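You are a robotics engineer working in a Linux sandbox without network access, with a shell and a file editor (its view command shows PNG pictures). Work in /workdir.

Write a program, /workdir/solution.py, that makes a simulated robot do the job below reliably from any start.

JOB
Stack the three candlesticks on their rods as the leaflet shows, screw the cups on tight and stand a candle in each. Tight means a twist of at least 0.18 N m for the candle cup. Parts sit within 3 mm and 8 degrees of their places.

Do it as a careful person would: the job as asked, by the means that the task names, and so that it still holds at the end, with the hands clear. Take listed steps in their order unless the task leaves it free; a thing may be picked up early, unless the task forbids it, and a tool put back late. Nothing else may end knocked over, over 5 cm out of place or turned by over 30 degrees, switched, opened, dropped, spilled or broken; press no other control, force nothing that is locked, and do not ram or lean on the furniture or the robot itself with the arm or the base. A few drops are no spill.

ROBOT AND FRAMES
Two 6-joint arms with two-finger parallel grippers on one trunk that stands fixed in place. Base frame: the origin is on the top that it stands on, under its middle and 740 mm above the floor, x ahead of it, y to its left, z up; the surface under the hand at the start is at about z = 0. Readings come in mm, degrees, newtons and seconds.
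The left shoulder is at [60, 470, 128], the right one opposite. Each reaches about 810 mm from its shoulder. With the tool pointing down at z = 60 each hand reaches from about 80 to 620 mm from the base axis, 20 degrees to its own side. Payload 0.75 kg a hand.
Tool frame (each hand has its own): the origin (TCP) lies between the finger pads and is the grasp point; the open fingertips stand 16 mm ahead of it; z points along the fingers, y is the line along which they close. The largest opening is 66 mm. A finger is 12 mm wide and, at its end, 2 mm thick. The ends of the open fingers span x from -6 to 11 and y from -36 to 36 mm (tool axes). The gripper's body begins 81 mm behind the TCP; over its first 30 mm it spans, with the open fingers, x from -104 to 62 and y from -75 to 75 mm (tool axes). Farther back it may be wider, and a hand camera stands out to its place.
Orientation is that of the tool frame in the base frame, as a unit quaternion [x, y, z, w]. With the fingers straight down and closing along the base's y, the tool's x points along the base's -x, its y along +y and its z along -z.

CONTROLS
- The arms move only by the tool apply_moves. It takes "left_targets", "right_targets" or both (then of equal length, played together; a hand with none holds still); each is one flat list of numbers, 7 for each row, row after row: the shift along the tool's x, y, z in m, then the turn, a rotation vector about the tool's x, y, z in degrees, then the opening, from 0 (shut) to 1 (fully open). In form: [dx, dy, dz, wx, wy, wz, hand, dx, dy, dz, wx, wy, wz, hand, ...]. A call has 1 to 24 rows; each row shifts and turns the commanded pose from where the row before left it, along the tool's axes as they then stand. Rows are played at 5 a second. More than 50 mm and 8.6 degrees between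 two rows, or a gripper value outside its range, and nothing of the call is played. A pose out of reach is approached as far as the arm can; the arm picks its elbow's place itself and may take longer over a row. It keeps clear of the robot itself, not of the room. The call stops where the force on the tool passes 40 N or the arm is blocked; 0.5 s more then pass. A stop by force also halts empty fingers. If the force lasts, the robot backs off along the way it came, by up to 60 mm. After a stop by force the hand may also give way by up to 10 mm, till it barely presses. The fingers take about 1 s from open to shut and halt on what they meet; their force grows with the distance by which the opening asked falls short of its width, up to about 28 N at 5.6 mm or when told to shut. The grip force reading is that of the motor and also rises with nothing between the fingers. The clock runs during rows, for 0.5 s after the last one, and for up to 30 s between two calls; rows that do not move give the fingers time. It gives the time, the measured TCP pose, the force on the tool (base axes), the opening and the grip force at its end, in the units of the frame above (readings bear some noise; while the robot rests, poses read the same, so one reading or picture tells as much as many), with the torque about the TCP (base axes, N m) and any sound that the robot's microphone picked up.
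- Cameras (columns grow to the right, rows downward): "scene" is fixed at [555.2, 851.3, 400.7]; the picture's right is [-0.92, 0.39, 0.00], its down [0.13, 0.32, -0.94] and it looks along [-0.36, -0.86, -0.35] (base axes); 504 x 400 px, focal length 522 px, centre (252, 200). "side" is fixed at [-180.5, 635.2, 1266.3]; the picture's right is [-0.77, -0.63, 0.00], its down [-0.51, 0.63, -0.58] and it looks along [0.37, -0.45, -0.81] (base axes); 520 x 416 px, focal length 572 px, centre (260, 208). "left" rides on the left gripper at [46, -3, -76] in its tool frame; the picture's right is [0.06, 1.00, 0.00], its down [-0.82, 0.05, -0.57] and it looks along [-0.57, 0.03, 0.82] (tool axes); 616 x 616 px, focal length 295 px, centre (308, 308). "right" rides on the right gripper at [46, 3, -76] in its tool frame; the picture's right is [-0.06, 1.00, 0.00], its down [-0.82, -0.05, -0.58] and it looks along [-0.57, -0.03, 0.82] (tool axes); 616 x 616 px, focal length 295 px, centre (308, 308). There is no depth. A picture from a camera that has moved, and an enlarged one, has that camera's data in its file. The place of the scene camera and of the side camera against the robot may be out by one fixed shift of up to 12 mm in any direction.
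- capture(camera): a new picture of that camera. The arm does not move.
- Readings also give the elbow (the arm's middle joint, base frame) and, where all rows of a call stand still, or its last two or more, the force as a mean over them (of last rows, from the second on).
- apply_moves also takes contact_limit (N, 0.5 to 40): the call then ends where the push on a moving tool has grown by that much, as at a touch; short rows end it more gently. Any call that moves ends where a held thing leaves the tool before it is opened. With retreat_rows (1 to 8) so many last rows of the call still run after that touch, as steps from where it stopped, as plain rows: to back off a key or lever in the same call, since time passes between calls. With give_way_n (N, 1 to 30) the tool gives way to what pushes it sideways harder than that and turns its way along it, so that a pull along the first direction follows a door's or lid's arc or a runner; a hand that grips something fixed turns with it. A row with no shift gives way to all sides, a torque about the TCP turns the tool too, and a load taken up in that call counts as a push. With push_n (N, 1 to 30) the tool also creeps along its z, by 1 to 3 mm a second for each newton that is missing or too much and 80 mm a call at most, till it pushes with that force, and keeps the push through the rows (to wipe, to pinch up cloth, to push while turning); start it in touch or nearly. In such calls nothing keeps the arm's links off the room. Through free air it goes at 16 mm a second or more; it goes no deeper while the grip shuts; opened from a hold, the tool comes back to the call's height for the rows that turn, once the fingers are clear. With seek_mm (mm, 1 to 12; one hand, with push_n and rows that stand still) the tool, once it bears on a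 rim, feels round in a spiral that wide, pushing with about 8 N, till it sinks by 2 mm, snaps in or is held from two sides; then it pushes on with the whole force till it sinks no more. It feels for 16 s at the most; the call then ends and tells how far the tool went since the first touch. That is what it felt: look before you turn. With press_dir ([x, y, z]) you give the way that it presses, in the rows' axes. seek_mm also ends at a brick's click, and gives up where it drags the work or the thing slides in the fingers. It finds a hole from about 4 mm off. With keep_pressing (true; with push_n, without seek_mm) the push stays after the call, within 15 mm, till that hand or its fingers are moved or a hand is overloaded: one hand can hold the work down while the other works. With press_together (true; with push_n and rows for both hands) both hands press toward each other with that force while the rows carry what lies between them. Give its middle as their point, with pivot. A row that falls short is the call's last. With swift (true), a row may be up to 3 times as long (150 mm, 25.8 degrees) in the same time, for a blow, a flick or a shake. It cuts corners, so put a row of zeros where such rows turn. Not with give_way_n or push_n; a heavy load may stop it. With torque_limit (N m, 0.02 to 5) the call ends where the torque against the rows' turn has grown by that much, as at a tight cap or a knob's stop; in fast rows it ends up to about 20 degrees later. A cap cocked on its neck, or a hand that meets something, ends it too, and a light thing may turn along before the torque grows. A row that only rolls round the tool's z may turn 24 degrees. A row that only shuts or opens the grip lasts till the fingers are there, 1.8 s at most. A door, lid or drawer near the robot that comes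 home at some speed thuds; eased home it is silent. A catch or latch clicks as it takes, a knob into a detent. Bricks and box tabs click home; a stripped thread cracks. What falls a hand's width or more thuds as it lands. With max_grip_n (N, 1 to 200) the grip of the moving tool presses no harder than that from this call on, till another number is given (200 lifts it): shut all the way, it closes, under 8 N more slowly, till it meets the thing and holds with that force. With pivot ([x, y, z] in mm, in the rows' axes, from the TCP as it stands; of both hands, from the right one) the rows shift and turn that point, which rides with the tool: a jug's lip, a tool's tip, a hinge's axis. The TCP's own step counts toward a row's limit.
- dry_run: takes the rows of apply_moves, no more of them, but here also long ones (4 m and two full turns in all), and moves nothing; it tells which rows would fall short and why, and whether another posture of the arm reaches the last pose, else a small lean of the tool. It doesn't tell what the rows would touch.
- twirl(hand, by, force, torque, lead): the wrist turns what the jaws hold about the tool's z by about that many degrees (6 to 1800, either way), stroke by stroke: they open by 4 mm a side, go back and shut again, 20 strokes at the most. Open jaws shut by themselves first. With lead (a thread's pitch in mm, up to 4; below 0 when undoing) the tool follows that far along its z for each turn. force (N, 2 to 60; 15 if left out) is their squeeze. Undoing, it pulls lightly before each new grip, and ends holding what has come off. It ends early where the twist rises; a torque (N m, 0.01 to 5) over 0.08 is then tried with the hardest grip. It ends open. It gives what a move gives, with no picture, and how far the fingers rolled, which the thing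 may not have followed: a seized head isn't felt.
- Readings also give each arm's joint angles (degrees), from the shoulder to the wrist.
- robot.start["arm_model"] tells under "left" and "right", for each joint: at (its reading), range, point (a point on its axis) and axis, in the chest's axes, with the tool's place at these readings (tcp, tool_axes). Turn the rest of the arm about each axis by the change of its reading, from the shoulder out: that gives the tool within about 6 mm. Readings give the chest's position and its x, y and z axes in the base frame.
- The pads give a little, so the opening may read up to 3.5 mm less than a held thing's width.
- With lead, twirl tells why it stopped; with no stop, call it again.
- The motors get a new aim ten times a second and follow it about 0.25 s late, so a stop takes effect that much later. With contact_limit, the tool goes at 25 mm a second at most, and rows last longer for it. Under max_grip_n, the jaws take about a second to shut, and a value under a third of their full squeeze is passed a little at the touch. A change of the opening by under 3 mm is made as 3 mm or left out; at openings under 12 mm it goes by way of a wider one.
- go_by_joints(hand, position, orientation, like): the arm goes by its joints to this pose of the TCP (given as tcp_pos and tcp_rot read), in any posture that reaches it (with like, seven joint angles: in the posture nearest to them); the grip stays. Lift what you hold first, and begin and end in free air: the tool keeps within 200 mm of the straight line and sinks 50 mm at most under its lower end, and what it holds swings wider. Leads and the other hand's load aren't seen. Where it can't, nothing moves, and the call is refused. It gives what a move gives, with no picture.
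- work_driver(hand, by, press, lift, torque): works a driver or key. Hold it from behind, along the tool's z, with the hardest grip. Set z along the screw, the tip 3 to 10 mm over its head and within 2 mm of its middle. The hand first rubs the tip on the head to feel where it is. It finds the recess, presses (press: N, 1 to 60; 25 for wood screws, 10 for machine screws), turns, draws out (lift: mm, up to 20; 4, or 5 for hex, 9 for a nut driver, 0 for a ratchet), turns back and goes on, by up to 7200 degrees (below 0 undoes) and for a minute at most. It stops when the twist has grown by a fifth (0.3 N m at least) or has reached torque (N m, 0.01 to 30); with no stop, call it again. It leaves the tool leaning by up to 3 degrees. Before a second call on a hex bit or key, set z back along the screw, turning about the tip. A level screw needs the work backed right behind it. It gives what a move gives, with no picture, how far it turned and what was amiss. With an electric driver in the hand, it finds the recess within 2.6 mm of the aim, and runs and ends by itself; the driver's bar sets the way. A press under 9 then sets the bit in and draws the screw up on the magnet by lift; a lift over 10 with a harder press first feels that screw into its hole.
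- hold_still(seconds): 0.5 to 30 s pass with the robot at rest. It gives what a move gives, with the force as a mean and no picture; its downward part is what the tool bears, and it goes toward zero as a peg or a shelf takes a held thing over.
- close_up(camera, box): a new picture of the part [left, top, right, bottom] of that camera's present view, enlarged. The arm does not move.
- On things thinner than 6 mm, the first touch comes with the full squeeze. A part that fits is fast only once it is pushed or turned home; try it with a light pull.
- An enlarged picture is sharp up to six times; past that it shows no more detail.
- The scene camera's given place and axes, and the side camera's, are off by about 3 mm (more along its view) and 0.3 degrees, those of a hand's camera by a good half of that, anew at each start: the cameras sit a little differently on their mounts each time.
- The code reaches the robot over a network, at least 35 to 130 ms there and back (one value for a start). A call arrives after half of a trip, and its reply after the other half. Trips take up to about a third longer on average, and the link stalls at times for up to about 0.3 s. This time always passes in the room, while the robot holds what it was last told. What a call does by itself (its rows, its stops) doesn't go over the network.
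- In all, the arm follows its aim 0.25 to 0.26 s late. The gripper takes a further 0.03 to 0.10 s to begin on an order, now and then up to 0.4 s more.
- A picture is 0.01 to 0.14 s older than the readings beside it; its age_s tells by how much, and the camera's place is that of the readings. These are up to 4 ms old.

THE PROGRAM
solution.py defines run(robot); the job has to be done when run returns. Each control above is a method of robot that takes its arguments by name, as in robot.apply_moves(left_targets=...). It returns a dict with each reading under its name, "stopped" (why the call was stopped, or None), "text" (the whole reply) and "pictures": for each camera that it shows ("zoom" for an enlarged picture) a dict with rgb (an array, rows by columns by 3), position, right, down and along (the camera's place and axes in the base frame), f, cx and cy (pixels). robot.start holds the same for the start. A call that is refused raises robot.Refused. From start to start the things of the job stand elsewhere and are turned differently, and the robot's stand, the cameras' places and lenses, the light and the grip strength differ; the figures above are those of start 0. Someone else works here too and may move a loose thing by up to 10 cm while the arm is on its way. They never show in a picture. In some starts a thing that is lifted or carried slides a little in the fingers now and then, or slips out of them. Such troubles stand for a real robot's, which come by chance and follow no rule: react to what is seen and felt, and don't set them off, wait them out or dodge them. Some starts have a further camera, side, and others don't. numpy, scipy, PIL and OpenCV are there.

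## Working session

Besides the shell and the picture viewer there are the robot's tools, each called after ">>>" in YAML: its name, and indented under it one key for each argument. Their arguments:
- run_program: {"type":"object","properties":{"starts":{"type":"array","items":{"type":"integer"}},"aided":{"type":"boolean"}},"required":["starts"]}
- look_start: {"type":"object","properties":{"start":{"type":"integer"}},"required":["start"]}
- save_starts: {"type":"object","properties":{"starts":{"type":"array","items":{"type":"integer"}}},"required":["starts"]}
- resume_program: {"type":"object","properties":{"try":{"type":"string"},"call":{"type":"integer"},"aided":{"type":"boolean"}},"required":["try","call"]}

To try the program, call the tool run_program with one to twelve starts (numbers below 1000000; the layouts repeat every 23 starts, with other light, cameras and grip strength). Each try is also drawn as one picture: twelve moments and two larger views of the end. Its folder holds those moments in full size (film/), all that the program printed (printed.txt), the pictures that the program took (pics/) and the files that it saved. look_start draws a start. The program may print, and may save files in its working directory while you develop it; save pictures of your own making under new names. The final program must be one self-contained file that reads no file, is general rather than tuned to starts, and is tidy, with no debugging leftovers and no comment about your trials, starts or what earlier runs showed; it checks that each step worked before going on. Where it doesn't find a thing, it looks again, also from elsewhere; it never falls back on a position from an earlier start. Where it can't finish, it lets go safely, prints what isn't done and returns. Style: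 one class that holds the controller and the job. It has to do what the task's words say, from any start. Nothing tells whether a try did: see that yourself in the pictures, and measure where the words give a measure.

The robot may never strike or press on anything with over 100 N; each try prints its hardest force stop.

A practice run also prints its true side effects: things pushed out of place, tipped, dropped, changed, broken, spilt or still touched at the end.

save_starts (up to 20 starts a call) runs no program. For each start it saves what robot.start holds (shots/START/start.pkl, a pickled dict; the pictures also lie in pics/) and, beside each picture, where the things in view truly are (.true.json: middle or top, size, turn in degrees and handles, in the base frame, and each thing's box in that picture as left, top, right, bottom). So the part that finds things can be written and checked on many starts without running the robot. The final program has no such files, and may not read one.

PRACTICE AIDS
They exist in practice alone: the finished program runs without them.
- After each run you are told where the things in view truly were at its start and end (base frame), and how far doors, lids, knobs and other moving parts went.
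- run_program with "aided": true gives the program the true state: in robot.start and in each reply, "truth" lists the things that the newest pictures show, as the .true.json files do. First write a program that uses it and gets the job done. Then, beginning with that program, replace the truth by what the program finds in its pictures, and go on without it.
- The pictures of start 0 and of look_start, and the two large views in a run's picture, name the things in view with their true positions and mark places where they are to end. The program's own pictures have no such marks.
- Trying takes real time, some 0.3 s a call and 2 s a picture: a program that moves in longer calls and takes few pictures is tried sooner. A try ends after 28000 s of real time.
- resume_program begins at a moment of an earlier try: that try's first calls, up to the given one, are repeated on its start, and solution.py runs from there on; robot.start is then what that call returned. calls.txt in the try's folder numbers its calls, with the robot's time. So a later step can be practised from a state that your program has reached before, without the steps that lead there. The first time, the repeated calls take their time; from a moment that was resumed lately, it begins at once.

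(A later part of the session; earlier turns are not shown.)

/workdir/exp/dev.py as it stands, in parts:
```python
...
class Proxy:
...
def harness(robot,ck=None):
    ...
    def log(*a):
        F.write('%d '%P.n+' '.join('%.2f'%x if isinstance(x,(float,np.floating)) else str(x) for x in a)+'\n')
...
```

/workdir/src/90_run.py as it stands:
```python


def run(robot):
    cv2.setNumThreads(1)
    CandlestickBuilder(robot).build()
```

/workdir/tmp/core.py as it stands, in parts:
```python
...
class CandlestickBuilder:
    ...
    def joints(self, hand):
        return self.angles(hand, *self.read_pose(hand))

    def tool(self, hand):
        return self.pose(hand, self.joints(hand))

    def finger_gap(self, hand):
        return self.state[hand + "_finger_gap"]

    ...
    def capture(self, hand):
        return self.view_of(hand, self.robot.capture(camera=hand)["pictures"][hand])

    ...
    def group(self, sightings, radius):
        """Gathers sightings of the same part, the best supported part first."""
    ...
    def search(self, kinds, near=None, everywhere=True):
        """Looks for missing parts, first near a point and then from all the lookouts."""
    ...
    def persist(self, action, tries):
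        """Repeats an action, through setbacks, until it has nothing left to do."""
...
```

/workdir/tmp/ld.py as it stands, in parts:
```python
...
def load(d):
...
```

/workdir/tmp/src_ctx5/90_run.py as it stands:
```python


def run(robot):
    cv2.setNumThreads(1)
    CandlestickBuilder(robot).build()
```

```bash
cd /workdir && cat tools/brief.sh; for r in 127 130; do echo == $r; grep -E "MOVE|SETBACK|STOP|SHORT|DRAG|END|search|GOMISS|CLOSEMISS|TEXT|REFUSED" runs/034_start$r/log.txt | cut -c1-170 | head -120; done
```

```text
grep -v "line miss" runs/$1/log.txt | cut -c1-150 | grep "lined\|lower\|pick \|set_down\|SOUND\|STOP\|SHORT\|search\|REJ\|MOVE\|SETB\|REFU\|TWIRL" | awk '{printf "%s%s", ($2=="MOVE"?"\n":" |"), $0}' | sed 's/  */ /g; s/real=[0-9]* cpu=[0-9]*//; s/\[ /[/g; s/ \]/]/g; s/ F \[[^]]*\]//g; s/\[0. 0. 1.\]//' | cut -c1-${2:-400}; echo
== 127
284   GOMISS [  3.2  -2.3 -16.4]
314 MOVE foot t=317 real=538 cpu=89
341 MOVE foot t=364 real=587 cpu=90
368 MOVE foot t=404 real=636 cpu=91
392 MOVE spool t=443 real=682 cpu=91
419 MOVE large bead t=486 real=727 cpu=92
447 MOVE large bead t=528 real=776 cpu=93
472 MOVE large bead t=568 real=836 cpu=94
491 MOVE large bead t=596 real=866 cpu=95
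515 MOVE disc t=630 real=910 cpu=95
541 MOVE disc t=668 real=960 cpu=96
563 MOVE disc t=701 real=1000 cpu=97
586 MOVE small bead t=738 real=1046 cpu=97
609 MOVE plate t=770 real=1084 cpu=98
635 MOVE plate t=804 real=1139 cpu=99
658 MOVE plate t=839 real=1177 cpu=99
681 MOVE cup t=875 real=1218 cpu=100
753 STOP apply_moves stopped in row 11 (right hand): the torque grew by the amount asked
767 STOP apply_moves stopped in row 9 (right hand): the torque grew by the amount asked
775 MOVE cup t=1045 real=1540 cpu=101
860 STOP apply_moves stopped in row 18 (right hand): the torque grew by the amount asked
875 STOP apply_moves stopped in row 15 (right hand): the torque grew by the amount asked
883 MOVE cup t=1238 real=1872 cpu=103
900 MOVE cup t=1266 real=1898 cpu=104
963 SHORT r as the arm can: row 1 (row 1: the arm would meet the robot's body; short by 4.0 mm and 0.0 degrees)
966 SETBACK close_in the left hand met something
966 MOVE cup t=1394 real=2121 cpu=105
966 search ['cup'] None
1022 SETBACK move_one no loose cup was found
1022 MOVE cup t=1490 real=2184 cpu=109
1022 search ['cup'] None
1085 SETBACK move_one no loose cup was found
1085 MOVE cup t=1597 real=2257 cpu=113
1085 search ['cup'] None
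1144 SETBACK move_one no loose cup was found
1144 MOVE cup t=1701 real=2329 cpu=117
1144 search ['cup'] None
1207 SETBACK move_one no loose cup was found
1207 MOVE cup t=1807 real=2402 cpu=122
1207 search ['cup'] None
1263 SETBACK move_one no loose cup was found
1263 MOVE cup t=1910 real=2471 cpu=126
1263 search ['cup'] None
1324 SETBACK move_one no loose cup was found
1324 MOVE cup t=2016 real=2541 cpu=130
1324 search ['cup'] None
1381 SETBACK move_one no loose cup was found
1381 MOVE cup t=2118 real=2606 cpu=135
1381 search ['cup'] None
1439 SETBACK move_one no loose cup was found
1439 MOVE cup t=2222 real=2674 cpu=139
1439 search ['cup'] None
1497 SETBACK move_one no loose cup was found
1497 MOVE cup t=2322 real=2740 cpu=143
1497 search ['cup'] None
1556 SETBACK move_one no loose cup was found
1556 MOVE cup t=2424 real=2813 cpu=147
1556 search ['cup'] None
1613 SETBACK move_one no loose cup was found
1613 MOVE cup t=2524 real=2879 cpu=151
1613 search ['cup'] None
1672 SETBACK move_one no loose cup was found
1672 MOVE cup t=2619 real=2949 cpu=155
1672 search ['cup'] None
1728 SETBACK move_one no loose cup was found
1728 MOVE cup t=2718 real=3028 cpu=159
1728 search ['cup'] None
1786 SETBACK move_one no loose cup was found
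1788 END t=2827 cpu=163 rss=240
== 130
295 search ['candle'] [ 536.5 -110.    26.8]
308 search ['candle'] [549.3 -91.5  40.1]
316 search ['candle'] [180.  473.8  12.8]
329 search ['candle'] [ 552.6 -136.8   39.6]
341 DRAG [422.8  17.2 130. ] [-22.5  39.    0. ] [400.3  56.2 304.7  26.9 209.1  -2.5]
361 MOVE foot t=466 real=633 cpu=95
386 MOVE foot t=508 real=684 cpu=96
411 MOVE foot t=546 real=726 cpu=97
439 MOVE spool t=593 real=780 cpu=98
467 MOVE large bead t=636 real=835 cpu=99
492 MOVE large bead t=677 real=901 cpu=99
516 MOVE large bead t=713 real=947 cpu=100
539 MOVE disc t=755 real=992 cpu=101
561 MOVE disc t=792 real=1035 cpu=101
581 MOVE disc t=822 real=1068 cpu=102
603 MOVE small bead t=857 real=1111 cpu=102
607 SHORT r as the arm can: row 2 (row 2: the arm would meet the robot's body; short by 3.0 mm and 0.0 degrees)
610 REFUSED go_by_joints it found no way there; nothing moved
611 SHORT r as the arm can: row 1 (row 1: the arm would meet the robot's body; short by 5.0 mm and 0.0 degrees)
615 SHORT r as the arm can: row 1 (row 1: the arm would meet the robot's body; short by 5.0 mm and 0.0 degrees)
619 SHORT r as the arm can: row 2 (row 2: the arm would meet the robot's body; short by 3.0 mm and 0.0 degrees)
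622 SETBACK close_in the left hand met something
622 MOVE small bead t=883 real=1130 cpu=103
625 SHORT r as the arm can: row 2 (row 2: the arm would meet the robot's body; short by 4.0 mm and 0.0 degrees)
629 SHORT r as the arm can: row 1 (row 1: the arm would meet the robot's body; short by 7.0 mm and 1.0 degrees)
633 SHORT r as the arm can: row 1 (row 1: the arm would meet the robot's body; short by 4.0 mm and 0.0 degrees)
637 SHORT r as the arm can: row 3 (row 3: the arm would meet the robot's body; short by 18.0 mm and 1.0 degrees)
640 SETBACK close_in the left hand met something
640 MOVE small bead t=904 real=1147 cpu=104
640 search ['small bead'] None
697 SHORT r as the arm can: row 4 (row 4: the arm would meet the robot's body; short by 4.0 mm and 0.0 degrees)
700 REFUSED go_by_joints it found no way there; nothing moved
701 SHORT r as the arm can: row 1 (row 1: the arm would meet the robot's body; short by 4.0 mm and 0.0 degrees)
705 SHORT r as the arm can: row 1 (row 1: the arm would meet the robot's body; short by 8.0 mm and 1.0 degrees)
709 SHORT r as the arm can: row 2 (row 2: the arm would meet the robot's body; short by 3.0 mm and 0.0 degrees)
712 SETBACK close_in the left hand met something
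712 MOVE small bead t=1023 real=1237 cpu=106
715 SHORT r as the arm can: row 2 (row 2: the arm would meet the robot's body; short by 3.0 mm and 0.0 degrees)
718 REFUSED go_by_joints it found no way there; nothing moved
719 SHORT r as the arm can: row 2 (row 2: the arm would meet the robot's body; short by 12.0 mm and 0.0 degrees)
723 SHORT r as the arm can: row 1 (row 1: the arm would meet the robot's body; short by 7.0 mm and 0.0 degrees)
727 SHORT r as the arm can: row 3 (row 3: the arm would meet the robot's body; short by 18.0 mm and 1.0 degrees)
730 SETBACK close_in the left hand met something
730 MOVE small bead t=1046 real=1252 cpu=106
734 SHORT r as the arm can: row 2 (row 2: the arm would meet the robot's body; short by 9.0 mm and 0.0 degrees)
738 SHORT r as the arm can: row 1 (row 1: the arm would meet the robot's body; short by 9.0 mm and 1.0 degrees)
742 SHORT r as the arm can: row 2 (row 2: the arm would meet the robot's body; short by 14.0 mm and 0.0 degrees)
746 SHORT r as the arm can: row 2 (row 2: the arm would meet the robot's body; short by 6.0 mm and 0.0 degrees)
749 SETBACK close_in the left hand met something
749 MOVE small bead t=1071 real=1268 cpu=107
749 search ['small bead'] None
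807 SHORT r as the arm can: row 3 (row 3: the arm would meet the robot's body; short by 6.0 mm and 0.0 degrees)
811 SHORT r as the arm can: row 1 (row 1: the arm would meet the robot's body; short by 4.0 mm and 0.0 degrees)
815 SHORT r as the arm can: row 1 (row 1: the arm would meet the robot's body; short by 5.0 mm and 0.0 degrees)
819 SHORT r as the arm can: row 2 (row 2: the arm would meet the robot's body; short by 3.0 mm and 0.0 degrees)
822 SETBACK close_in the left hand met something
822 MOVE small bead t=1197 real=1357 cpu=109
825 SHORT r as the arm can: row 3 (row 3: the arm would meet the robot's body; short by 8.0 mm and 0.0 degrees)
828 REFUSED go_by_joints it found no way there; nothing moved
829 SHORT r as the arm can: row 1 (row 1: the arm would meet the robot's body; short by 4.0 mm and 0.0 degrees)
833 SHORT r as the arm can: row 1 (row 1: the arm would meet the robot's body; short by 6.0 mm and 1.0 degrees)
837 SHORT r as the arm can: row 2 (row 2: the arm would meet the robot's body; short by 4.0 mm and 0.0 degrees)
840 SETBACK close_in the left hand met something
840 MOVE small bead t=1219 real=1371 cpu=110
844 SHORT r as the arm can: row 2 (row 2: the arm would meet the robot's body; short by 8.0 mm and 0.0 degrees)
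847 REFUSED go_by_joints it found no way there; nothing moved
848 SHORT r as the arm can: row 1 (row 1: the arm would meet the robot's body; short by 6.0 mm and 0.0 degrees)
852 SHORT r as the arm can: row 2 (row 2: the arm would meet the robot's body; short by 15.0 mm and 0.0 degrees)
856 SHORT r as the arm can: row 3 (row 3: the arm would meet the robot's body; short by 18.0 mm and 0.0 degrees)
859 SETBACK close_in the left hand met something
859 MOVE small bead t=1244 real=1388 cpu=111
863 SHORT r as the arm can: row 3 (row 3: the arm would meet the robot's body; short by 4.0 mm and 0.0 degrees)
866 REFUSED go_by_joints it found no way there; nothing moved
869   CLOSEMISS [ 4.2 -0.8  6.4]
870 STOP apply_moves stopped in row 1 (left hand): the force on the tool passed its limit at 44 N (the readings are from after the stop)
873 SETBACK pick the fingers missed a small bead
873 MOVE small bead t=1266 real=1412 cpu=111
876 SHORT r as the arm can: row 3 (row 3: the arm would meet the robot's body; short by 8.0 mm and 0.0 degrees)
879 REFUSED go_by_joints it found no way there; nothing moved
882   CLOSEMISS [ 5.5 -1.9  6.3]
883 STOP apply_moves stopped in row 1 (left hand): the force on the tool passed its limit at 41 N (the readings are from after the stop)
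884 STOP apply_moves stopped in row 6 (left hand): the held thing left the tool
887 SETBACK lose a small bead slipped out of the left hand
889 END t=1288 cpu=112 rss=244
```

```bash
cd /workdir && awk '$1>=883 && $1<=1025' runs/034_start127/log.txt | cut -c1-190; grep adopt runs/034_start127/log.txt | head -24 | cut -c1-150; ls runs/034_start127 runs/034_start127/film
```

```text
883   inspect cup OK sc 0.44 col 0.88 at [376.9 -47.4 136.2] d [-0.2 -1.1  0.2] tilt 0.4
883 MOVE cup t=1238 real=1872 cpu=103
883 pick left cup [486.  -45.4  26.1] [0. 0. 1.] tilt -40
886   inspect cup OK sc 0.58 col 0.87 at [485.9 -46.   25.8] d [-0.2 -0.7 -0.3] tilt 0.8
892   inspect cup OK sc 0.56 col 0.86 at [486.2 -44.4  72.5] d [-0.1  1.2 -0.2] tilt 0.6
892   load [-0.9  0.2  8.6] t -39.3 y -0.4
892   gap 31.00
892 set_down left [300. 130.  26.] [0. 0. 1.]
894   inspect cup OK sc 0.55 col 0.84 at [299.5 128.9  50.9] d [ 0.1  0.  -0.1] tilt 0.2
894   load [-1.   0.3  8.6] t -39.2 y -0.5
898   adopt cup [300. 130.  26.] [0. 0. 1.]  
900   inspect cup OK sc 0.58 col 0.86 at [300.  128.9  26.1] d [ 0.  -1.1  0.1] tilt 0.8
900 MOVE cup t=1266 real=1898 cpu=104
900 pick left cup [300.  128.9  26.1] [0. 0. 1.] tilt 0
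902   inspect cup OK sc 0.47 col 0.86 at [300.4 129.7  26.5] d [0.4 0.9 0.4] tilt 0.6
908   inspect cup OK sc 0.45 col 0.85 at [300.4 130.2  72. ] d [-0.2  0.2 -0.1] tilt 0.1
908   load [-0.4  0.1 12.9] t -0.0 y 0.1
908   gap 30.40
910   inspect cup OK sc 0.44 col 0.87 at [191.5 -45.5 154.7] d [ 0. -0. -0.] tilt 0.7
910   load [-0.4  0.  12.9] t -0.1 y 0.2
911   inspect rod OK sc 0.50 col 1.00 at [176.8 -30.5 129.9] d [-2.2 -1.2 -0.1] tilt 0.0
918   lined [176.8 -30.5 147. ] off [ 0.8 -1.   1.5]
921   twist to 165 0.08 T 0.09 gap 30.40 moved [ 0.5  1.8 -2.5]
922   inspect cup OK sc 0.42 col 0.70 at [177.4 -28.1 139.6] d [-0.  -0.1 -0.2] tilt 0.8
922   load [-0.3  0.1 13.2] t 0.9 y -0.3
925   twist to -163  T -0.03 gap 56.40 moved [ 0.6 -2.1  4.8]
926   inspect cup OK sc 0.43 col 0.81 at [175.9 -28.6 139.3] d [-1.5 -0.5 -0.4] tilt 0.0
933   twist to 165 0.08 T 0.00 gap 30.40 moved [ 0.1 -1.  -1.5]
936   twist to -163  T -0.03 gap 56.10 moved [ 0.6 -1.5  0.7]
937   inspect cup OK sc 0.44 col 0.79 at [174.9 -34.3 138. ] d [-1.  -5.8 -1.3] tilt 0.0
946   twist to 165 0.08 T 0.04 gap 30.40 moved [ 0.4 -2.4 -1.7]
949   twist to -163  T -0.02 gap 56.40 moved [ 0.7 -0.9  0.3]
950   inspect cup OK sc 0.46 col 0.84 at [173.8 -41.1 136.6] d [-1.1 -6.8 -1.3] tilt 0.0
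957   twist to 165 0.08 T 0.08 gap 30.40 moved [ 0.4 -2.  -1.5]
960   twist to -164  T -0.02 gap 56.40 moved [ 0.2 -2.8  8.6]
961   inspect cup OK sc 0.45 col 0.85 at [173.1 -46.9 135.5] d [-0.7 -5.8 -1.1] tilt 0.0
963 SHORT r as the arm can: row 1 (row 1: the arm would meet the robot's body; short by 4.0 mm and 0.0 degrees)
966 SETBACK close_in the left hand met something
966 MOVE cup t=1394 real=2121 cpu=105
966 search ['cup'] None
1022 SETBACK move_one no loose cup was found
1022 MOVE cup t=1490 real=2184 cpu=109
1022 search ['cup'] None
272   adopt small bead [491.8  38.7  19.5] [0. 0. 1.] 2.73 [0.58, 0.6, 0.59, 0.57, 0.59, 0.55, 0.55, 0.54, 0.53]
272   adopt disc [432.8 229.5  15.4] [0. 0. 1.] 2.68 [0.53, 0.57, 0.56, 0.58, 0.59, 0.54, 0.54, 0.55]
272   adopt cup [485.1 -45.1  27.5] [0. 0. 1.] 2.46 [0.53, 0.53, 0.52, 0.53, 0.5, 0.46, 0.49, 0.47, 0.5, 0.49]
272   adopt foot [364.6 136.5  21.1] [0. 0. 1.] 2.34 [0.47, 0.5, 0.51, 0.45, 0.46, 0.58, 0.52, 0.4, 0.41]
272   adopt plate [339.  396.9  11.7] [-0.   0.3  1. ] 1.91 [0.56, 0.53, 0.51, 0.6, 0.52, 0.59]
272   adopt spool [ 342.1 -383.9   27.1] [0. 0. 1.] 1.87 [0.5, 0.48, 0.52, 0.5, 0.51, 0.43, 0.53]
272   adopt large bead [231.2  77.8  24.2] [0. 0. 1.] 1.86 [0.57, 0.6, 0.55, 0.54, 0.39, 0.53]
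272   adopt disc [472.6 338.8  15.5] [0. 0. 1.] 1.83 [0.53, 0.49, 0.61, 0.54, 0.57, 0.51]
272   adopt large bead [ 507.9 -339.1   25.9] [0. 0. 1.] 1.78 [0.48, 0.48, 0.48, 0.49, 0.54, 0.49, 0.52]
272   adopt cup [ 352.5 -204.6   27. ] [0. 0. 1.] 1.77 [0.54, 0.49, 0.48, 0.48, 0.43, 0.45, 0.47]
272   adopt plate [205.1 255.4  14.1] [0. 0. 1.] 1.73 [0.56, 0.61, 0.59, 0.54, 0.52]
272   adopt plate [ 187.9 -153.7   14.7] [0. 0. 1.] 1.60 [0.59, 0.53, 0.55, 0.54, 0.53]
272   adopt cup [ 346.4 -310.8   27. ] [0. 0. 1.] 1.53 [0.51, 0.44, 0.48, 0.48, 0.47, 0.47]
272   adopt disc [ 177.6 -256.4   15.5] [0. 0. 1.] 1.47 [0.53, 0.54, 0.56, 0.43, 0.51]
272   adopt candle [ 250.6 -339.6   49.4] [0. 0. 1.] 1.46 [0.53, 0.54, 0.46, 0.48, 0.45]
272   adopt candle [ 460.5 -435.7   50.8] [0. 0. 1.] 1.15 [0.49, 0.53, 0.46, 0.51]
272   adopt large bead [162.3 360.5  25.2] [0. 0. 1.] 0.92 [0.57, 0.45, 0.57]
272   adopt candle [ 488.8 -159.1   49.5] [0. 0. 1.] 0.88 [0.4, 0.44, 0.36, 0.41, 0.4]
272   adopt foot [241.8 392.3  18.4] [-0.   0.3  0.9] 0.82 [0.41, 0.49, 0.46, 0.39]
272   adopt foot [ 211.9 -513.9   21.8] [0. 0. 1.] 0.69 [0.45, 0.47, 0.45]
489   adopt large bead [300. 130.  25.] [0. 0. 1.]  
898   adopt cup [300. 130.  26.] [0. 0. 1.]  
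runs/034_start127:
calls.txt
ck_1022.pkl
ck_1085.pkl
ck_1144.pkl
ck_1207.pkl
ck_1263.pkl
ck_1324.pkl
ck_1381.pkl
ck_1439.pkl
ck_1497.pkl
ck_1556.pkl
ck_1613.pkl
ck_1672.pkl
ck_1728.pkl
ck_1788.pkl
ck_314.pkl
ck_341.pkl
ck_368.pkl
ck_392.pkl
ck_419.pkl
ck_447.pkl
ck_472.pkl
ck_491.pkl
ck_515.pkl
ck_541.pkl
ck_563.pkl
ck_586.pkl
ck_609.pkl
ck_635.pkl
ck_658.pkl
ck_681.pkl
ck_775.pkl
ck_883.pkl
ck_900.pkl
ck_966.pkl
film
film.png
log.txt
map.png
pics
printed.txt
solution.py
tiles

runs/034_start127/film:
00_0s.png
01_75s.png
02_134s.png
03_263s.png
04_499s.png
05_761s.png
06_942s.png
07_1286s.png
08_1759s.png
09_2282s.png
10_2530s.png
11_2827s.png
```

View /workdir/runs/034_start127/map.png

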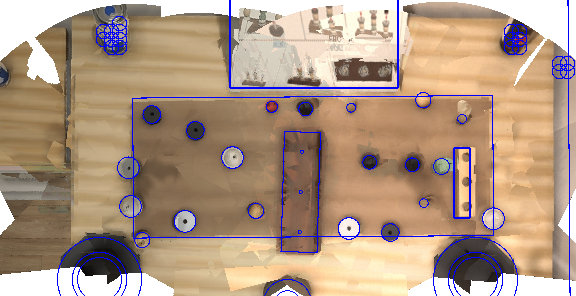

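```bash
cd /workdir && cat > tmp/drift.py <<'E'
import re,sys,numpy as np,glob
np.set_printoptions(precision=1,suppress=True,linewidth=200)
num=lambda s:np.array([float(x) for x in s.split()])
for d in sys.argv[1:]:
    hand=None; on=False; rows=[]
    for l in open(d+'/log.txt'):
        m=re.search(r'pick (\w+) cup',l)
        if m: hand=m.group(1); on=True; prev=None; out=[]; first=None
        if ('MOVE' in l or 'END' in l) and on:
            if first is not None: print(d[-8:],hand,first[:2],'r=%.0f'%np.linalg.norm(first[:2]-sh),'z=%.0f'%first[2],' '.join(out))
            on=False
        if not on: continue
        sh=np.array([60,470 if hand=='left' else -470])
        m=re.search(r'lined \[(.*?)\]',l)
        if m: prev=first=num(m.group(1)); st=False; tq='S'
        m=re.search(r'twist to \S+ (0\.\d+) .*moved \[(.*?)\]',l)
        if m and prev is not None:
            if m.group(1)!='0.08': tq='T'
        if 'twist to -' in l and prev is not None: st=True
        m=re.search(r'inspect cup OK.* at \[(.*?)\]',l)
        if m and prev is not None and st:
            p=num(m.group(1)); rad=(p[:2]-sh)/np.linalg.norm(p[:2]-sh); tan=np.array([-rad[1],rad[0]]); dd=(p-prev)[:2]
            out.append('%s(%.0f,%.0f)'%(tq,dd@rad,dd@tan)); prev=p; tq=''
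E
python3 tmp/drift.py runs/034_start*; echo; python3 tmp/drift.py runs/032_start9[678] runs/032_start10[05]
```

```text
start117 left [312.2  37. ] r=501 z=147 S(1,1) (1,-0) (-0,-0) (1,0) (-1,-0) T(0,0)
start117 right [314.  -64.8] r=478 z=202 S(-4,-1) (-0,0) (-1,0) (-0,-1) (-0,-1) T(-1,0)
start117 right [ 305.4 -170.1] r=388 z=147 S(0,0) (-0,-0) (0,0) (-0,0) (1,-1) T(-0,-0)
start118 right [352.9 -97.4] r=474 z=202 S(-2,-2) (-0,0) (-0,-0) (0,0) (-1,-0) T(-0,0)
start118 right [253.  -96.2] r=421 z=147 S(-1,-0) (0,0) (0,-0) (1,0) (-0,-0) T(1,0)
start118 right [ 453.7 -104.7] r=537 z=147 S(0,0) (-1,-0) (0,0) (0,-0) (-1,-0) T(-0,1)
start119 right [263.4 -63.1] r=455 z=202 S(-2,1) (0,0) (-0,0) (0,0) (-0,-0) T(0,-0)
start119 right [ 349.4 -115.6] r=458 z=147 S(-0,0) (0,0) (1,0) (0,-0) (-0,-0) T(-0,-0)
start119 left [175.6 -12.1] r=496 z=147 S(-2,-0) (-0,-0) (-1,-0) (-0,-0) (0,-1) T(0,0)
start122 right [288.2 -78.9] r=453 z=202 S(0,-1) (0,-0) (1,0) (-0,-0) (-1,1) T(-1,1)
start122 right [389.2 -86.9] r=505 z=147 S(0,-1) (0,-1) (0,0) (1,-0) (-1,1) T(-2,-0)
start122 right [188.5 -68.3] r=422 z=147 S(-1,-2) (0,0) (-1,-0) (-1,0) (0,0) (-0,1) T(-1,1)
start124 right [ 321.9 -170.5] r=398 z=147 S(1,1) (-0,-0) (0,0) (0,0) (-1,-1) T(0,0)
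start124 right [322.3 -70.4] r=478 z=202 S(-1,2) (-1,0) (0,-0) (0,0) (-2,-1) T(-1,1)
start124 left [318.9  28.4] r=512 z=147 S(-3,0) (-0,-0) (-1,-0) (0,0) (-0,0) T(0,-0)
start125 right [302.4 -96.6] r=445 z=202 S(-1,1) (1,-0) (1,0) (1,0) (0,-0) T(-1,0)
start125 left [298.3   6.6] r=521 z=147 S(-0,-0) (1,1) (0,0) (1,1) (-0,1) T(-0,0)
start125 right [ 310.1 -195.6] r=371 z=147 S(1,0) (-1,1) (-1,-1) (-1,0) (-1,-0) T(-1,0)
start127 right [279.  -32.8] r=489 z=202 S(-3,0) (-0,-0) (-0,0) (-1,-0) (0,-0) T(-1,0)
start127 right [377.2 -40.8] r=534 z=147 S(-2,-1) (-0,-0) (0,-0) (0,-0) (-1,-1) (-1,-1) T(-1,-0)
start127 left [176.8 -30.5] r=514 z=147 S(-2,-0) (5,-2) (6,-3) (6,-2)
start129 left [320.6  67.9] r=479 z=147 S(1,-0) (-1,-1) (-0,-0) (-0,-0) (-1,-1) T(-0,-0)
start129 right [316.4 -32.3] r=507 z=202 S(-1,-1) (-1,-0) (-0,0) (-1,0) (-2,1) T(-1,-0)
start129 right [ 271.8 -127.7] r=403 z=147 S(1,-0) (-0,0) (0,-0) (-0,0) (-0,0) T(-0,-0)
start131 left [317.8  37.4] r=504 z=147 S(-0,-0) (-2,-1) (-0,-0) (-0,-1) (-0,-0) (-0,-0) T(0,0)
start131 right [315.5 -62. ] r=481 z=202 S(-2,0) (-1,-0) (0,0) (0,0) (0,-0) T(1,-0)
start131 right [ 315.9 -164.3] r=399 z=147 S(0,0) (-0,-0) (0,0) (1,-1) (1,-1) T(1,-0)

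_start97 right [311.7 -29.4] r=507 z=202 S(-4,-0) (-3,-1) (-2,-1) (-2,-1) (-2,-1) T(-0,1)
_start97 left [343.2  52.8] r=504 z=146 S(-0,0) (-1,-0) (-1,-0) (0,0) (-1,-0) T(-1,0)
_start97 right [ 275.5 -134.4] r=399 z=146 S(1,1) (-1,0) (0,-1) (-0,-0) (-1,1) T(1,0)
_start98 right [338.1 -87.2] r=473 z=202 S(-4,-1) (0,0) (0,-0) (-0,0) (-1,0) T(-1,0)
_start98 right [ 334.7 -191.6] r=391 z=146 S(0,1) (-1,-0) (-0,-0) (1,-0) (-0,-1) T(-0,0)
_start98 left [337.    9.3] r=538 z=146 S(-0,3) (0,1) (1,1) (1,1) (1,2) T(-0,-0)
start100 left [316.5  38.3] r=502 z=146 S(0,-0) (-0,-0) (0,0) (-0,1) (-1,-1) T(1,-0)
start100 right [316.4 -62.3] r=482 z=202 S(-1,2) (0,-0) (1,0) (0,0) (0,-0) T(-1,0)
start100 right [ 313.6 -161.2] r=400 z=146 S(1,0) (-0,0) (-1,0) (0,0) (-0,-1) T(1,0)
start105 left [317.7  38.2] r=503 z=146 S(0,-1) (-0,0) (-0,-0) (-0,-0) (-1,0) T(-0,-0)
start105 right [318.4 -61.8] r=483 z=202 S(1,0) (-1,1) (-1,1) (-1,1) (-0,0) T(-0,0)
start105 right [ 312.  -162.9] r=397 z=146 S(-1,-0) (0,-0) (-0,0) (-1,0) (-0,0) T(1,0)
```

```bash
cd /workdir && awk '/pick right cup/{c++} c==1' runs/034_start129/log.txt | cut -c1-190 | head -70; grep -E "rods|DRAG" runs/034_start129/log.txt | cut -c1-200
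```

```text
802 pick right cup [ 351.7 -447.7   26. ] [0. 0. 1.] tilt 0
805   inspect cup OK sc 0.46 col 0.81 at [ 352.1 -447.9   25.3] d [ 0.4 -0.2 -0.6] tilt 0.3
811   inspect cup OK sc 0.44 col 0.85 at [ 351.8 -448.6   74.9] d [ 0.2  0.2 -0.2] tilt 0.2
811   load [ 0.5 -0.1 13.4] t 0.2 y -0.1
811   gap 30.80
813   inspect cup OK sc 0.43 col 0.78 at [292.9 -16.2 214.7] d [-0.  -0.1  0.1] tilt 0.2
813   load [ 0.6 -0.1 13.3] t 0.2 y -0.1
814   inspect rod OK sc 0.33 col 1.00 at [315.6 -32.9 187.5] d [-2.1  0.1  2.5] tilt 0.0
818   lined [316.4 -32.3 202. ] off [-0.  -0.3  4.3]
821   twist to 165 0.08 T 0.01 gap 30.40 moved [ 0.5 -1.7 -0.4]
822   inspect cup OK sc 0.39 col 0.85 at [316.6 -33.6 196.3] d [-0.2 -0.1 -0.1] tilt 0.5
822   load [ 0.4 -0.2 13.5] t -0.1 y 0.5
825   twist to -163  T -0.04 gap 56.60 moved [-0.2  0.5 -2.7]
826   inspect cup OK sc 0.44 col 0.79 at [316.9 -33.7 196. ] d [ 0.4 -0.1 -0.3] tilt 0.0
835   twist to 166 0.08 T 0.07 gap 30.40 moved [-0.6 -0.2 -1.7]
838   twist to -163  T -0.09 gap 56.20 moved [-0.8 -0.9  0.9]
839   inspect cup OK sc 0.43 col 0.76 at [316.5 -34.5 195. ] d [-0.4 -0.8 -1. ] tilt 0.0
848   twist to 166 0.08 T 0.07 gap 30.40 moved [-0.6 -0.3 -1.5]
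851   twist to -163  T -0.01 gap 56.20 moved [ 0.6  0.  -3. ]
852   inspect cup OK sc 0.42 col 0.70 at [316.3 -34.6 193.9] d [-0.2 -0.2 -1.1] tilt 0.0
860   twist to 166 0.08 T 0.05 gap 30.40 moved [-0.3 -0.4 -1.9]
863   twist to -163  T -0.03 gap 56.20 moved [ 0.1 -0.1 -2.7]
864   inspect cup OK sc 0.43 col 0.73 at [315.5 -35.4 192.8] d [-0.8 -0.8 -1.1] tilt 0.0
871 STOP apply_moves stopped in row 11 (right hand): the torque grew by the amount asked
871   twist to 142 0.08 T -0.22 gap 30.40 moved [-0.3 -1.4 -1.5]
877   twist to -28  T -0.02 gap 56.20 moved [ 0.  -0.2 -0.7]
878   inspect cup OK sc 0.47 col 0.80 at [313.7 -37.  191.8] d [-1.8 -1.6 -1. ] tilt 0.0
884 STOP apply_moves stopped in row 7 (right hand): the torque grew by the amount asked
884   twist to -15 0.26 T -0.09 gap 31.20 moved [ 0.2 -0.1  0. ]
885   twist to -11 1.00 T 0.45 gap 31.20 moved [-0.  -0.1 -0. ]
892   inspect cup OK sc 0.45 col 0.92 at [313.5 -38.1 191.2] d [-0.2 -1.1  0.2] tilt 0.2
892 MOVE cup t=1284 real=1867 cpu=106
892 pick left cup [438.7 304.6  26.1] [0. 0. 1.] tilt -40
895   inspect cup OK sc 0.52 col 0.89 at [437.2 305.1  27.1] d [-1.4  0.6  1. ] tilt 2.1
901   inspect cup OK sc 0.52 col 0.85 at [435.9 306.   72.3] d [-0.   0.2 -0.8] tilt 0.6
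901   load [-4.8  0.2 12.5] t -40.0 y 0.7
901   gap 30.80
901 set_down left [450. -60.  26.] [0. 0. 1.]
903   inspect cup OK sc 0.54 col 0.89 at [452.3 -61.1  53.6] d [-0.1  0.1 -0. ] tilt 0.4
903   load [-4.9  0.2 12.4] t -40.0 y 0.5
907   adopt cup [450. -60.  26.] [0. 0. 1.]  
909   inspect cup OK sc 0.58 col 0.89 at [449.5 -60.8  25.9] d [-0.5 -0.8 -0.1] tilt 0.7
909 MOVE cup t=1311 real=1890 cpu=107
318 rods [array([319.4,  84.2, 130. ]), array([319.3, -16.3, 185. ]), array([ 319. , -116.7,  130. ])]
318 DRAG [ 319.  -116.7  130. ] [ -7.5 -13.    0. ] [ 317.9   70.2  314.7  -29.8  311.5 -129.7]
339 rods [array([317. ,  70.7, 130. ]), array([315.9, -29.4, 185. ]), array([ 313.2, -130.4,  130. ])]
1005 rods [array([356.4,  53.7, 130. ]), array([314.6, -37.3, 185. ]), array([ 271.6, -128.3,  130. ])]
```

```bash
cd /workdir && awk '/pick right cup/{c++} c==1' runs/034_start131/log.txt | cut -c1-190 | head -50; head -3 runs/034_start129/calls.txt; grep -n "" runs/034_start129/calls.txt | sed -n '800,830p' | cut -c1-200
```

```text
718 pick right cup [ 486.8 -171.2   26.1] [0. 0. 1.] tilt 0
721   inspect cup OK sc 0.48 col 0.87 at [ 486.7 -172.    27.6] d [-0.1 -0.8  1.6] tilt 0.6
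727   inspect cup OK sc 0.43 col 0.82 at [ 486.3 -171.7   75.6] d [-0.4 -0.8 -0.3] tilt 0.3
727   load [ 0.4 -0.2 12.2] t -0.6 y 0.1
727   gap 30.60
729   inspect cup OK sc 0.40 col 0.79 at [335.7 -48.3 216.7] d [-0.  0.  0.] tilt 0.3
729   load [ 0.4 -0.1 12.2] t -0.6 y -0.0
730   inspect rod OK sc 0.44 col 1.00 at [315.5 -62.7 188.1] d [-2.3  1.   3.1] tilt 0.0
737   lined [315.5 -62.  202. ] off [ 0.3 -0.3  2. ]
740   twist to 166 0.08 T 0.05 gap 30.60 moved [-0.  -0.4 -0.3]
741   inspect cup OK sc 0.38 col 0.82 at [314.7 -62.5 196.7] d [ 0.  -0.2 -0.3] tilt 0.5
741   load [ 0.2 -0.  12.5] t 0.6 y -0.6
744   twist to -163  T -0.07 gap 56.40 moved [0.8 0.5 3.8]
745   inspect cup OK sc 0.40 col 0.79 at [314.4 -63.3 196.4] d [-0.3 -0.8 -0.3] tilt 0.0
752   twist to 165 0.08 T 0.00 gap 30.60 moved [ 1.  -0.3 -1.4]
755   twist to -163  T -0.04 gap 56.60 moved [ 0.5 -0.6  2.6]
756   inspect cup OK sc 0.41 col 0.80 at [314.2 -64.1 195.3] d [-0.2 -0.8 -1.1] tilt 0.0
763   twist to 166 0.08 T 0.05 gap 30.60 moved [ 0.5  0.1 -1.2]
766   twist to -163  T -0.02 gap 55.60 moved [ 0.9 -0.   2.4]
767   inspect cup OK sc 0.42 col 0.83 at [314.2 -63.9 193.9] d [ 0.1  0.2 -1.4] tilt 0.0
774   twist to 165 0.08 T 0.08 gap 30.60 moved [ 0.3 -0.1 -1.3]
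777   twist to -163  T -0.05 gap 55.50 moved [0.6 0.1 1. ]
778   inspect cup OK sc 0.42 col 0.82 at [314.2 -63.6 192.8] d [-0.   0.2 -1.1] tilt 0.0
786 STOP apply_moves stopped in row 9 (right hand): the torque grew by the amount asked
786   twist to 124 0.08 T -0.22 gap 30.60 moved [ 0.1  0.6 -1. ]
792   twist to -28  T -0.03 gap 55.50 moved [-0.  -0.2 -0.5]
793   inspect cup OK sc 0.45 col 0.88 at [314.4 -63.4 192.4] d [ 0.2  0.2 -0.4] tilt 0.0
799 STOP apply_moves stopped in row 5 (right hand): the torque grew by the amount asked
799   twist to -23 0.26 T -0.17 gap 30.60 moved [-0. -0. -0.]
800   twist to -19 1.00 T 0.40 gap 30.60 moved [ 0.1 -0.1 -0.1]
807   inspect cup OK sc 0.44 col 0.92 at [315.  -62.6 192.6] d [0.6 0.8 1.6] tilt 0.4
807 MOVE cup t=1146 real=1839 cpu=98
1 0.8 s go_by_joints
2 3.4 s apply_moves
3 4.2 s go_by_joints
800:800 1114.0 s go_by_joints
801:801 1115.8 s apply_moves
802:802 1115.9 s close_up
803:803 1119.7 s apply_moves
804:804 1123.3 s apply_moves
805:805 1123.4 s close_up
806:806 1125.1 s apply_moves
807:807 1126.4 s apply_moves
808:808 1127.8 s apply_moves
809:809 1129.2 s apply_moves
810:810 1131.0 s apply_moves
811:811 1131.1 s close_up
812:812 1135.4 s apply_moves
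813:813 1135.5 s close_up
814:814 1135.7 s close_up
815:815 1137.5 s apply_moves
816:816 1138.9 s apply_moves
817:817 1140.3 s apply_moves
818:818 1141.7 s apply_moves
819:819 1143.2 s apply_moves
820:820 1151.0 s apply_moves
821:821 1152.9 s apply_moves
822:822 1153.0 s close_up
823:823 1154.0 s apply_moves
824:824 1155.2 s apply_moves
825:825 1159.4 s apply_moves
826:826 1159.5 s close_up
827:827 1160.9 s apply_moves
828:828 1162.3 s apply_moves
829:829 1163.7 s apply_moves
830:830 1165.1 s apply_moves
```

```bash
cd /workdir && ls runs/034_start129/pics | wc -l; ls runs/034_start129/pics | tail -20; du -sh runs; df -h . | tail -1; cat runs/034_start129/printed.txt | head; python3 -c "
import json;print(json.dumps(json.load(open('shots/14/pics/000_side.true.json')))[:1500])" 2>/dev/null || ls shots/14 shots/14/pics
```

```text
882
978_zoom.json
978_zoom.png
980_zoom.json
980_zoom.png
981_zoom.json
981_zoom.png
982_zoom.json
982_zoom.png
984_zoom.json
984_zoom.png
990_zoom.json
990_zoom.png
993_zoom.json
993_zoom.png
994_zoom.json
994_zoom.png
996_zoom.json
996_zoom.png
997_zoom.json
997_zoom.png
9.9G	runs
/dev/vda        252G   12G   70G  15% /
Setback: a foot was not where it had been.
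Setback: a plate slipped out of the right hand.
Setback: a rod was not where it had been.
{"time_s": 0.0, "things": [{"name": "candlestick plank", "centre": [315.0, -15.0, 97.0], "size": [300.0, 90.0, 176.0], "yaw": -90.0, "tilt": 0, "foot_top_z": [9.0, 185.0], "box": [211, 140, 324, 212]}, {"name": "bell foot", "centre": [321.0, -212.0, 21.0], "size": [54.0, 51.0, 24.0], "yaw": -81.0, "tilt": 0, "foot_top_z": [9.0, 33.0], "box": [326, 193, 344, 213]}, {"name": "large bead", "centre": [177.0, -35.0, 25.0], "size": [38.0, 36.0, 32.0], "yaw": 31.0, "tilt": 0, "foot_top_z": [9.0, 41.0], "box": [247, 216, 262, 231]}, {"name": "turned disc", "centre": [166.0, -311.0, 14.0], "size": [44.0, 42.0, 12.0], "yaw": -75.0, "tilt": 24, "foot_top_z": [-2.0, 30.0], "box": [342, 261, 359, 278]}, {"name": "drip plate", "centre": [433.0, -74.0, 14.0], "size": [54.0, 51.0, 10.0], "yaw": 117.0, "tilt": 0, "foot_top_z": [9.0, 19.0]}, {"name": "dinner candle", "centre": [469.0, -270.0, 52.0], "size": [22.0, 22.0, 86.0], "yaw": 141.0, "tilt": 0, "foot_top_z": [9.0, 95.0], "box": [371, 151, 384, 168]}, {"name": "bell foot", "centre": [223.0, 61.0, 21.0], "size": [54.0, 51.0, 24.0], "yaw": 177.0, "tilt": 0, "foot_top_z": [9.0, 33.0], "box": [219, 186, 239, 206]}, {"name": "turned spool", "centre": [465.0, -419.0, 26.0], "size": [40.0, 38.0, 34.0], "yaw": -119.0, "tilt": 0, "foot_top_z": [9.0, 43.0], "box": [418, 175, 437, 193]}, {"name": "large bead", "centre": [341.0, 422.0, 25.0], "size": [38.0, 36.0, 32.0], "yaw": -142.0, "tilt": 0, "foot_top_z": [9.0, 41.0], "box": [122, 104, 136, 117]
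```

```bash
cd /workdir && ls runs/034_start129/*.pkl | tr '\n' ' ' | sed 's#runs/034_start129/##g'; cat tools/build.py; cat > exp/e11.py <<'E'
def run(robot):
    B=harness(robot,'/workdir/runs/034_start129/ck_802.pkl')
    f=B.play; on={'v':False}
    def play(hand,*a,**k):
        r=f(hand,*a,**k)
        if on['v']:
            t=robot.capture(camera='scene').get('truth')
            t=t['things'] if isinstance(t,dict) else t
            p=[x for x in t if 'plank' in x['name']]
            B.log('      PLANK',p and (p[0]['centre'],p[0]['yaw'],p[0]['tilt']),'q6 %.1f'%np.degrees(B.joints(hand)[5]),'tcp',B.tool(hand)[0],'F',np.array(B.state[hand+'_force']),'T',B.state[hand+'_wrist_torque'][2],'gap',B.finger_gap(hand))
        return r
    B.play=play
    g=B.screw_on
    def so(*a): on['v']=True; return g(*a)
    B.screw_on=so
    try: B.persist(partial(B.advance,'cup',(1,)),2)
    except Exception as e: B.log(traceback.format_exc()); print(repr(e))
E
python3 tools/build.py exp/e11.py
```

```text
ck_1005.pkl ck_1094.pkl ck_1113.pkl ck_1138.pkl ck_1154.pkl ck_1171.pkl ck_1194.pkl ck_318.pkl ck_339.pkl ck_369.pkl ck_379.pkl ck_408.pkl ck_434.pkl ck_458.pkl ck_484.pkl ck_508.pkl ck_530.pkl ck_551.pkl ck_574.pkl ck_599.pkl ck_628.pkl ck_652.pkl ck_672.pkl ck_688.pkl ck_711.pkl ck_802.pkl ck_892.pkl ck_909.pkl import glob,sys
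parts=sorted(glob.glob('/workdir/src/[0-8]*.py'))
src=''.join(open(p).read() for p in parts)
open('/workdir/tmp/core.py','w').write(src)
if len(sys.argv)>1:
    tail=open('/workdir/src/90_run.py').read() if sys.argv[1]=='final' else '\n\n'+open('/workdir/exp/dev.py').read()+open(sys.argv[1]).read()
    open('/workdir/solution.py','w').write(src+tail)
    compile(src+tail,'solution.py','exec')
print(len(src.splitlines()),'lines')
1876 lines
```

>>> resume_program:
  try: "034_start129"
  call: 802
  aided: true

```text
start 129: the program ran to its end; ended at 1288 s after 147 calls; force stops 0; side effects: none; picture: runs/035_start129/film.png
truly, at the start (base frame, mm): candlestick plank middle [315.0, -15.0, 97.0], turned -90.0 degrees; bell foot middle [321.0, -212.0, 21.0], turned -81.0 degrees; large bead middle [177.0, -35.0, 25.0], turned 31.0 degrees; turned disc middle [166.0, -311.0, 14.0], turned -75.0 degrees; drip plate middle [433.0, -74.0, 14.0], turned 117.0 degrees; dinner candle middle [469.0, -270.0, 52.0], turned 141.0 degrees; bell foot middle [223.0, 61.0, 21.0], turned 177.0 degrees; turned spool middle [465.0, -419.0, 26.0], turned -119.0 degrees; large bead middle [341.0, 422.0, 25.0], turned -142.0 degrees; turned disc middle [504.0, 268.0, 15.0], turned -31.0 degrees; small bead middle [221.0, 390.0, 20.0], turned -4.0 degrees; drip plate middle [321.0, 197.0, 14.0], turned 5.0 degrees; dinner candle middle [226.0, -520.0, 11.0], turned 0.0 degrees; bell foot middle [370.0, 331.0, 21.0], turned -93.0 degrees; large bead middle [252.0, 556.0, 16.0], turned 75.0 degrees; turned disc middle [155.0, 310.0, 11.0], turned -114.0 degrees
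truly, at the end (base frame, mm): candlestick plank middle [309.0, -35.0, 97.0], turned -92.0 degrees; bell foot middle [307.0, -135.0, 53.0], turned -104.0 degrees; large bead middle [307.0, -135.0, 81.0], turned -15.0 degrees; turned disc middle [306.0, -136.0, 103.0], turned 143.0 degrees; drip plate middle [307.0, -135.0, 114.0], turned 116.0 degrees; dinner candle middle [469.0, -270.0, 52.0], turned 141.0 degrees; bell foot middle [309.0, -35.0, 53.0], turned -174.0 degrees; turned spool middle [310.0, -35.0, 82.0], turned -74.0 degrees; large bead middle [310.0, -35.0, 115.0], turned -163.0 degrees; turned disc middle [312.0, 65.0, 103.0], turned -48.0 degrees; small bead middle [309.0, -35.0, 153.0], turned -179.0 degrees; drip plate middle [309.0, -36.0, 169.0], turned -18.0 degrees; dinner candle middle [226.0, -520.0, 11.0], turned 0.0 degrees; bell foot middle [312.0, 65.0, 53.0], turned -107.0 degrees; large bead middle [312.0, 65.0, 81.0], turned -42.0 degrees; turned disc middle [309.0, -35.0, 137.0], turned 25.0 degrees
```

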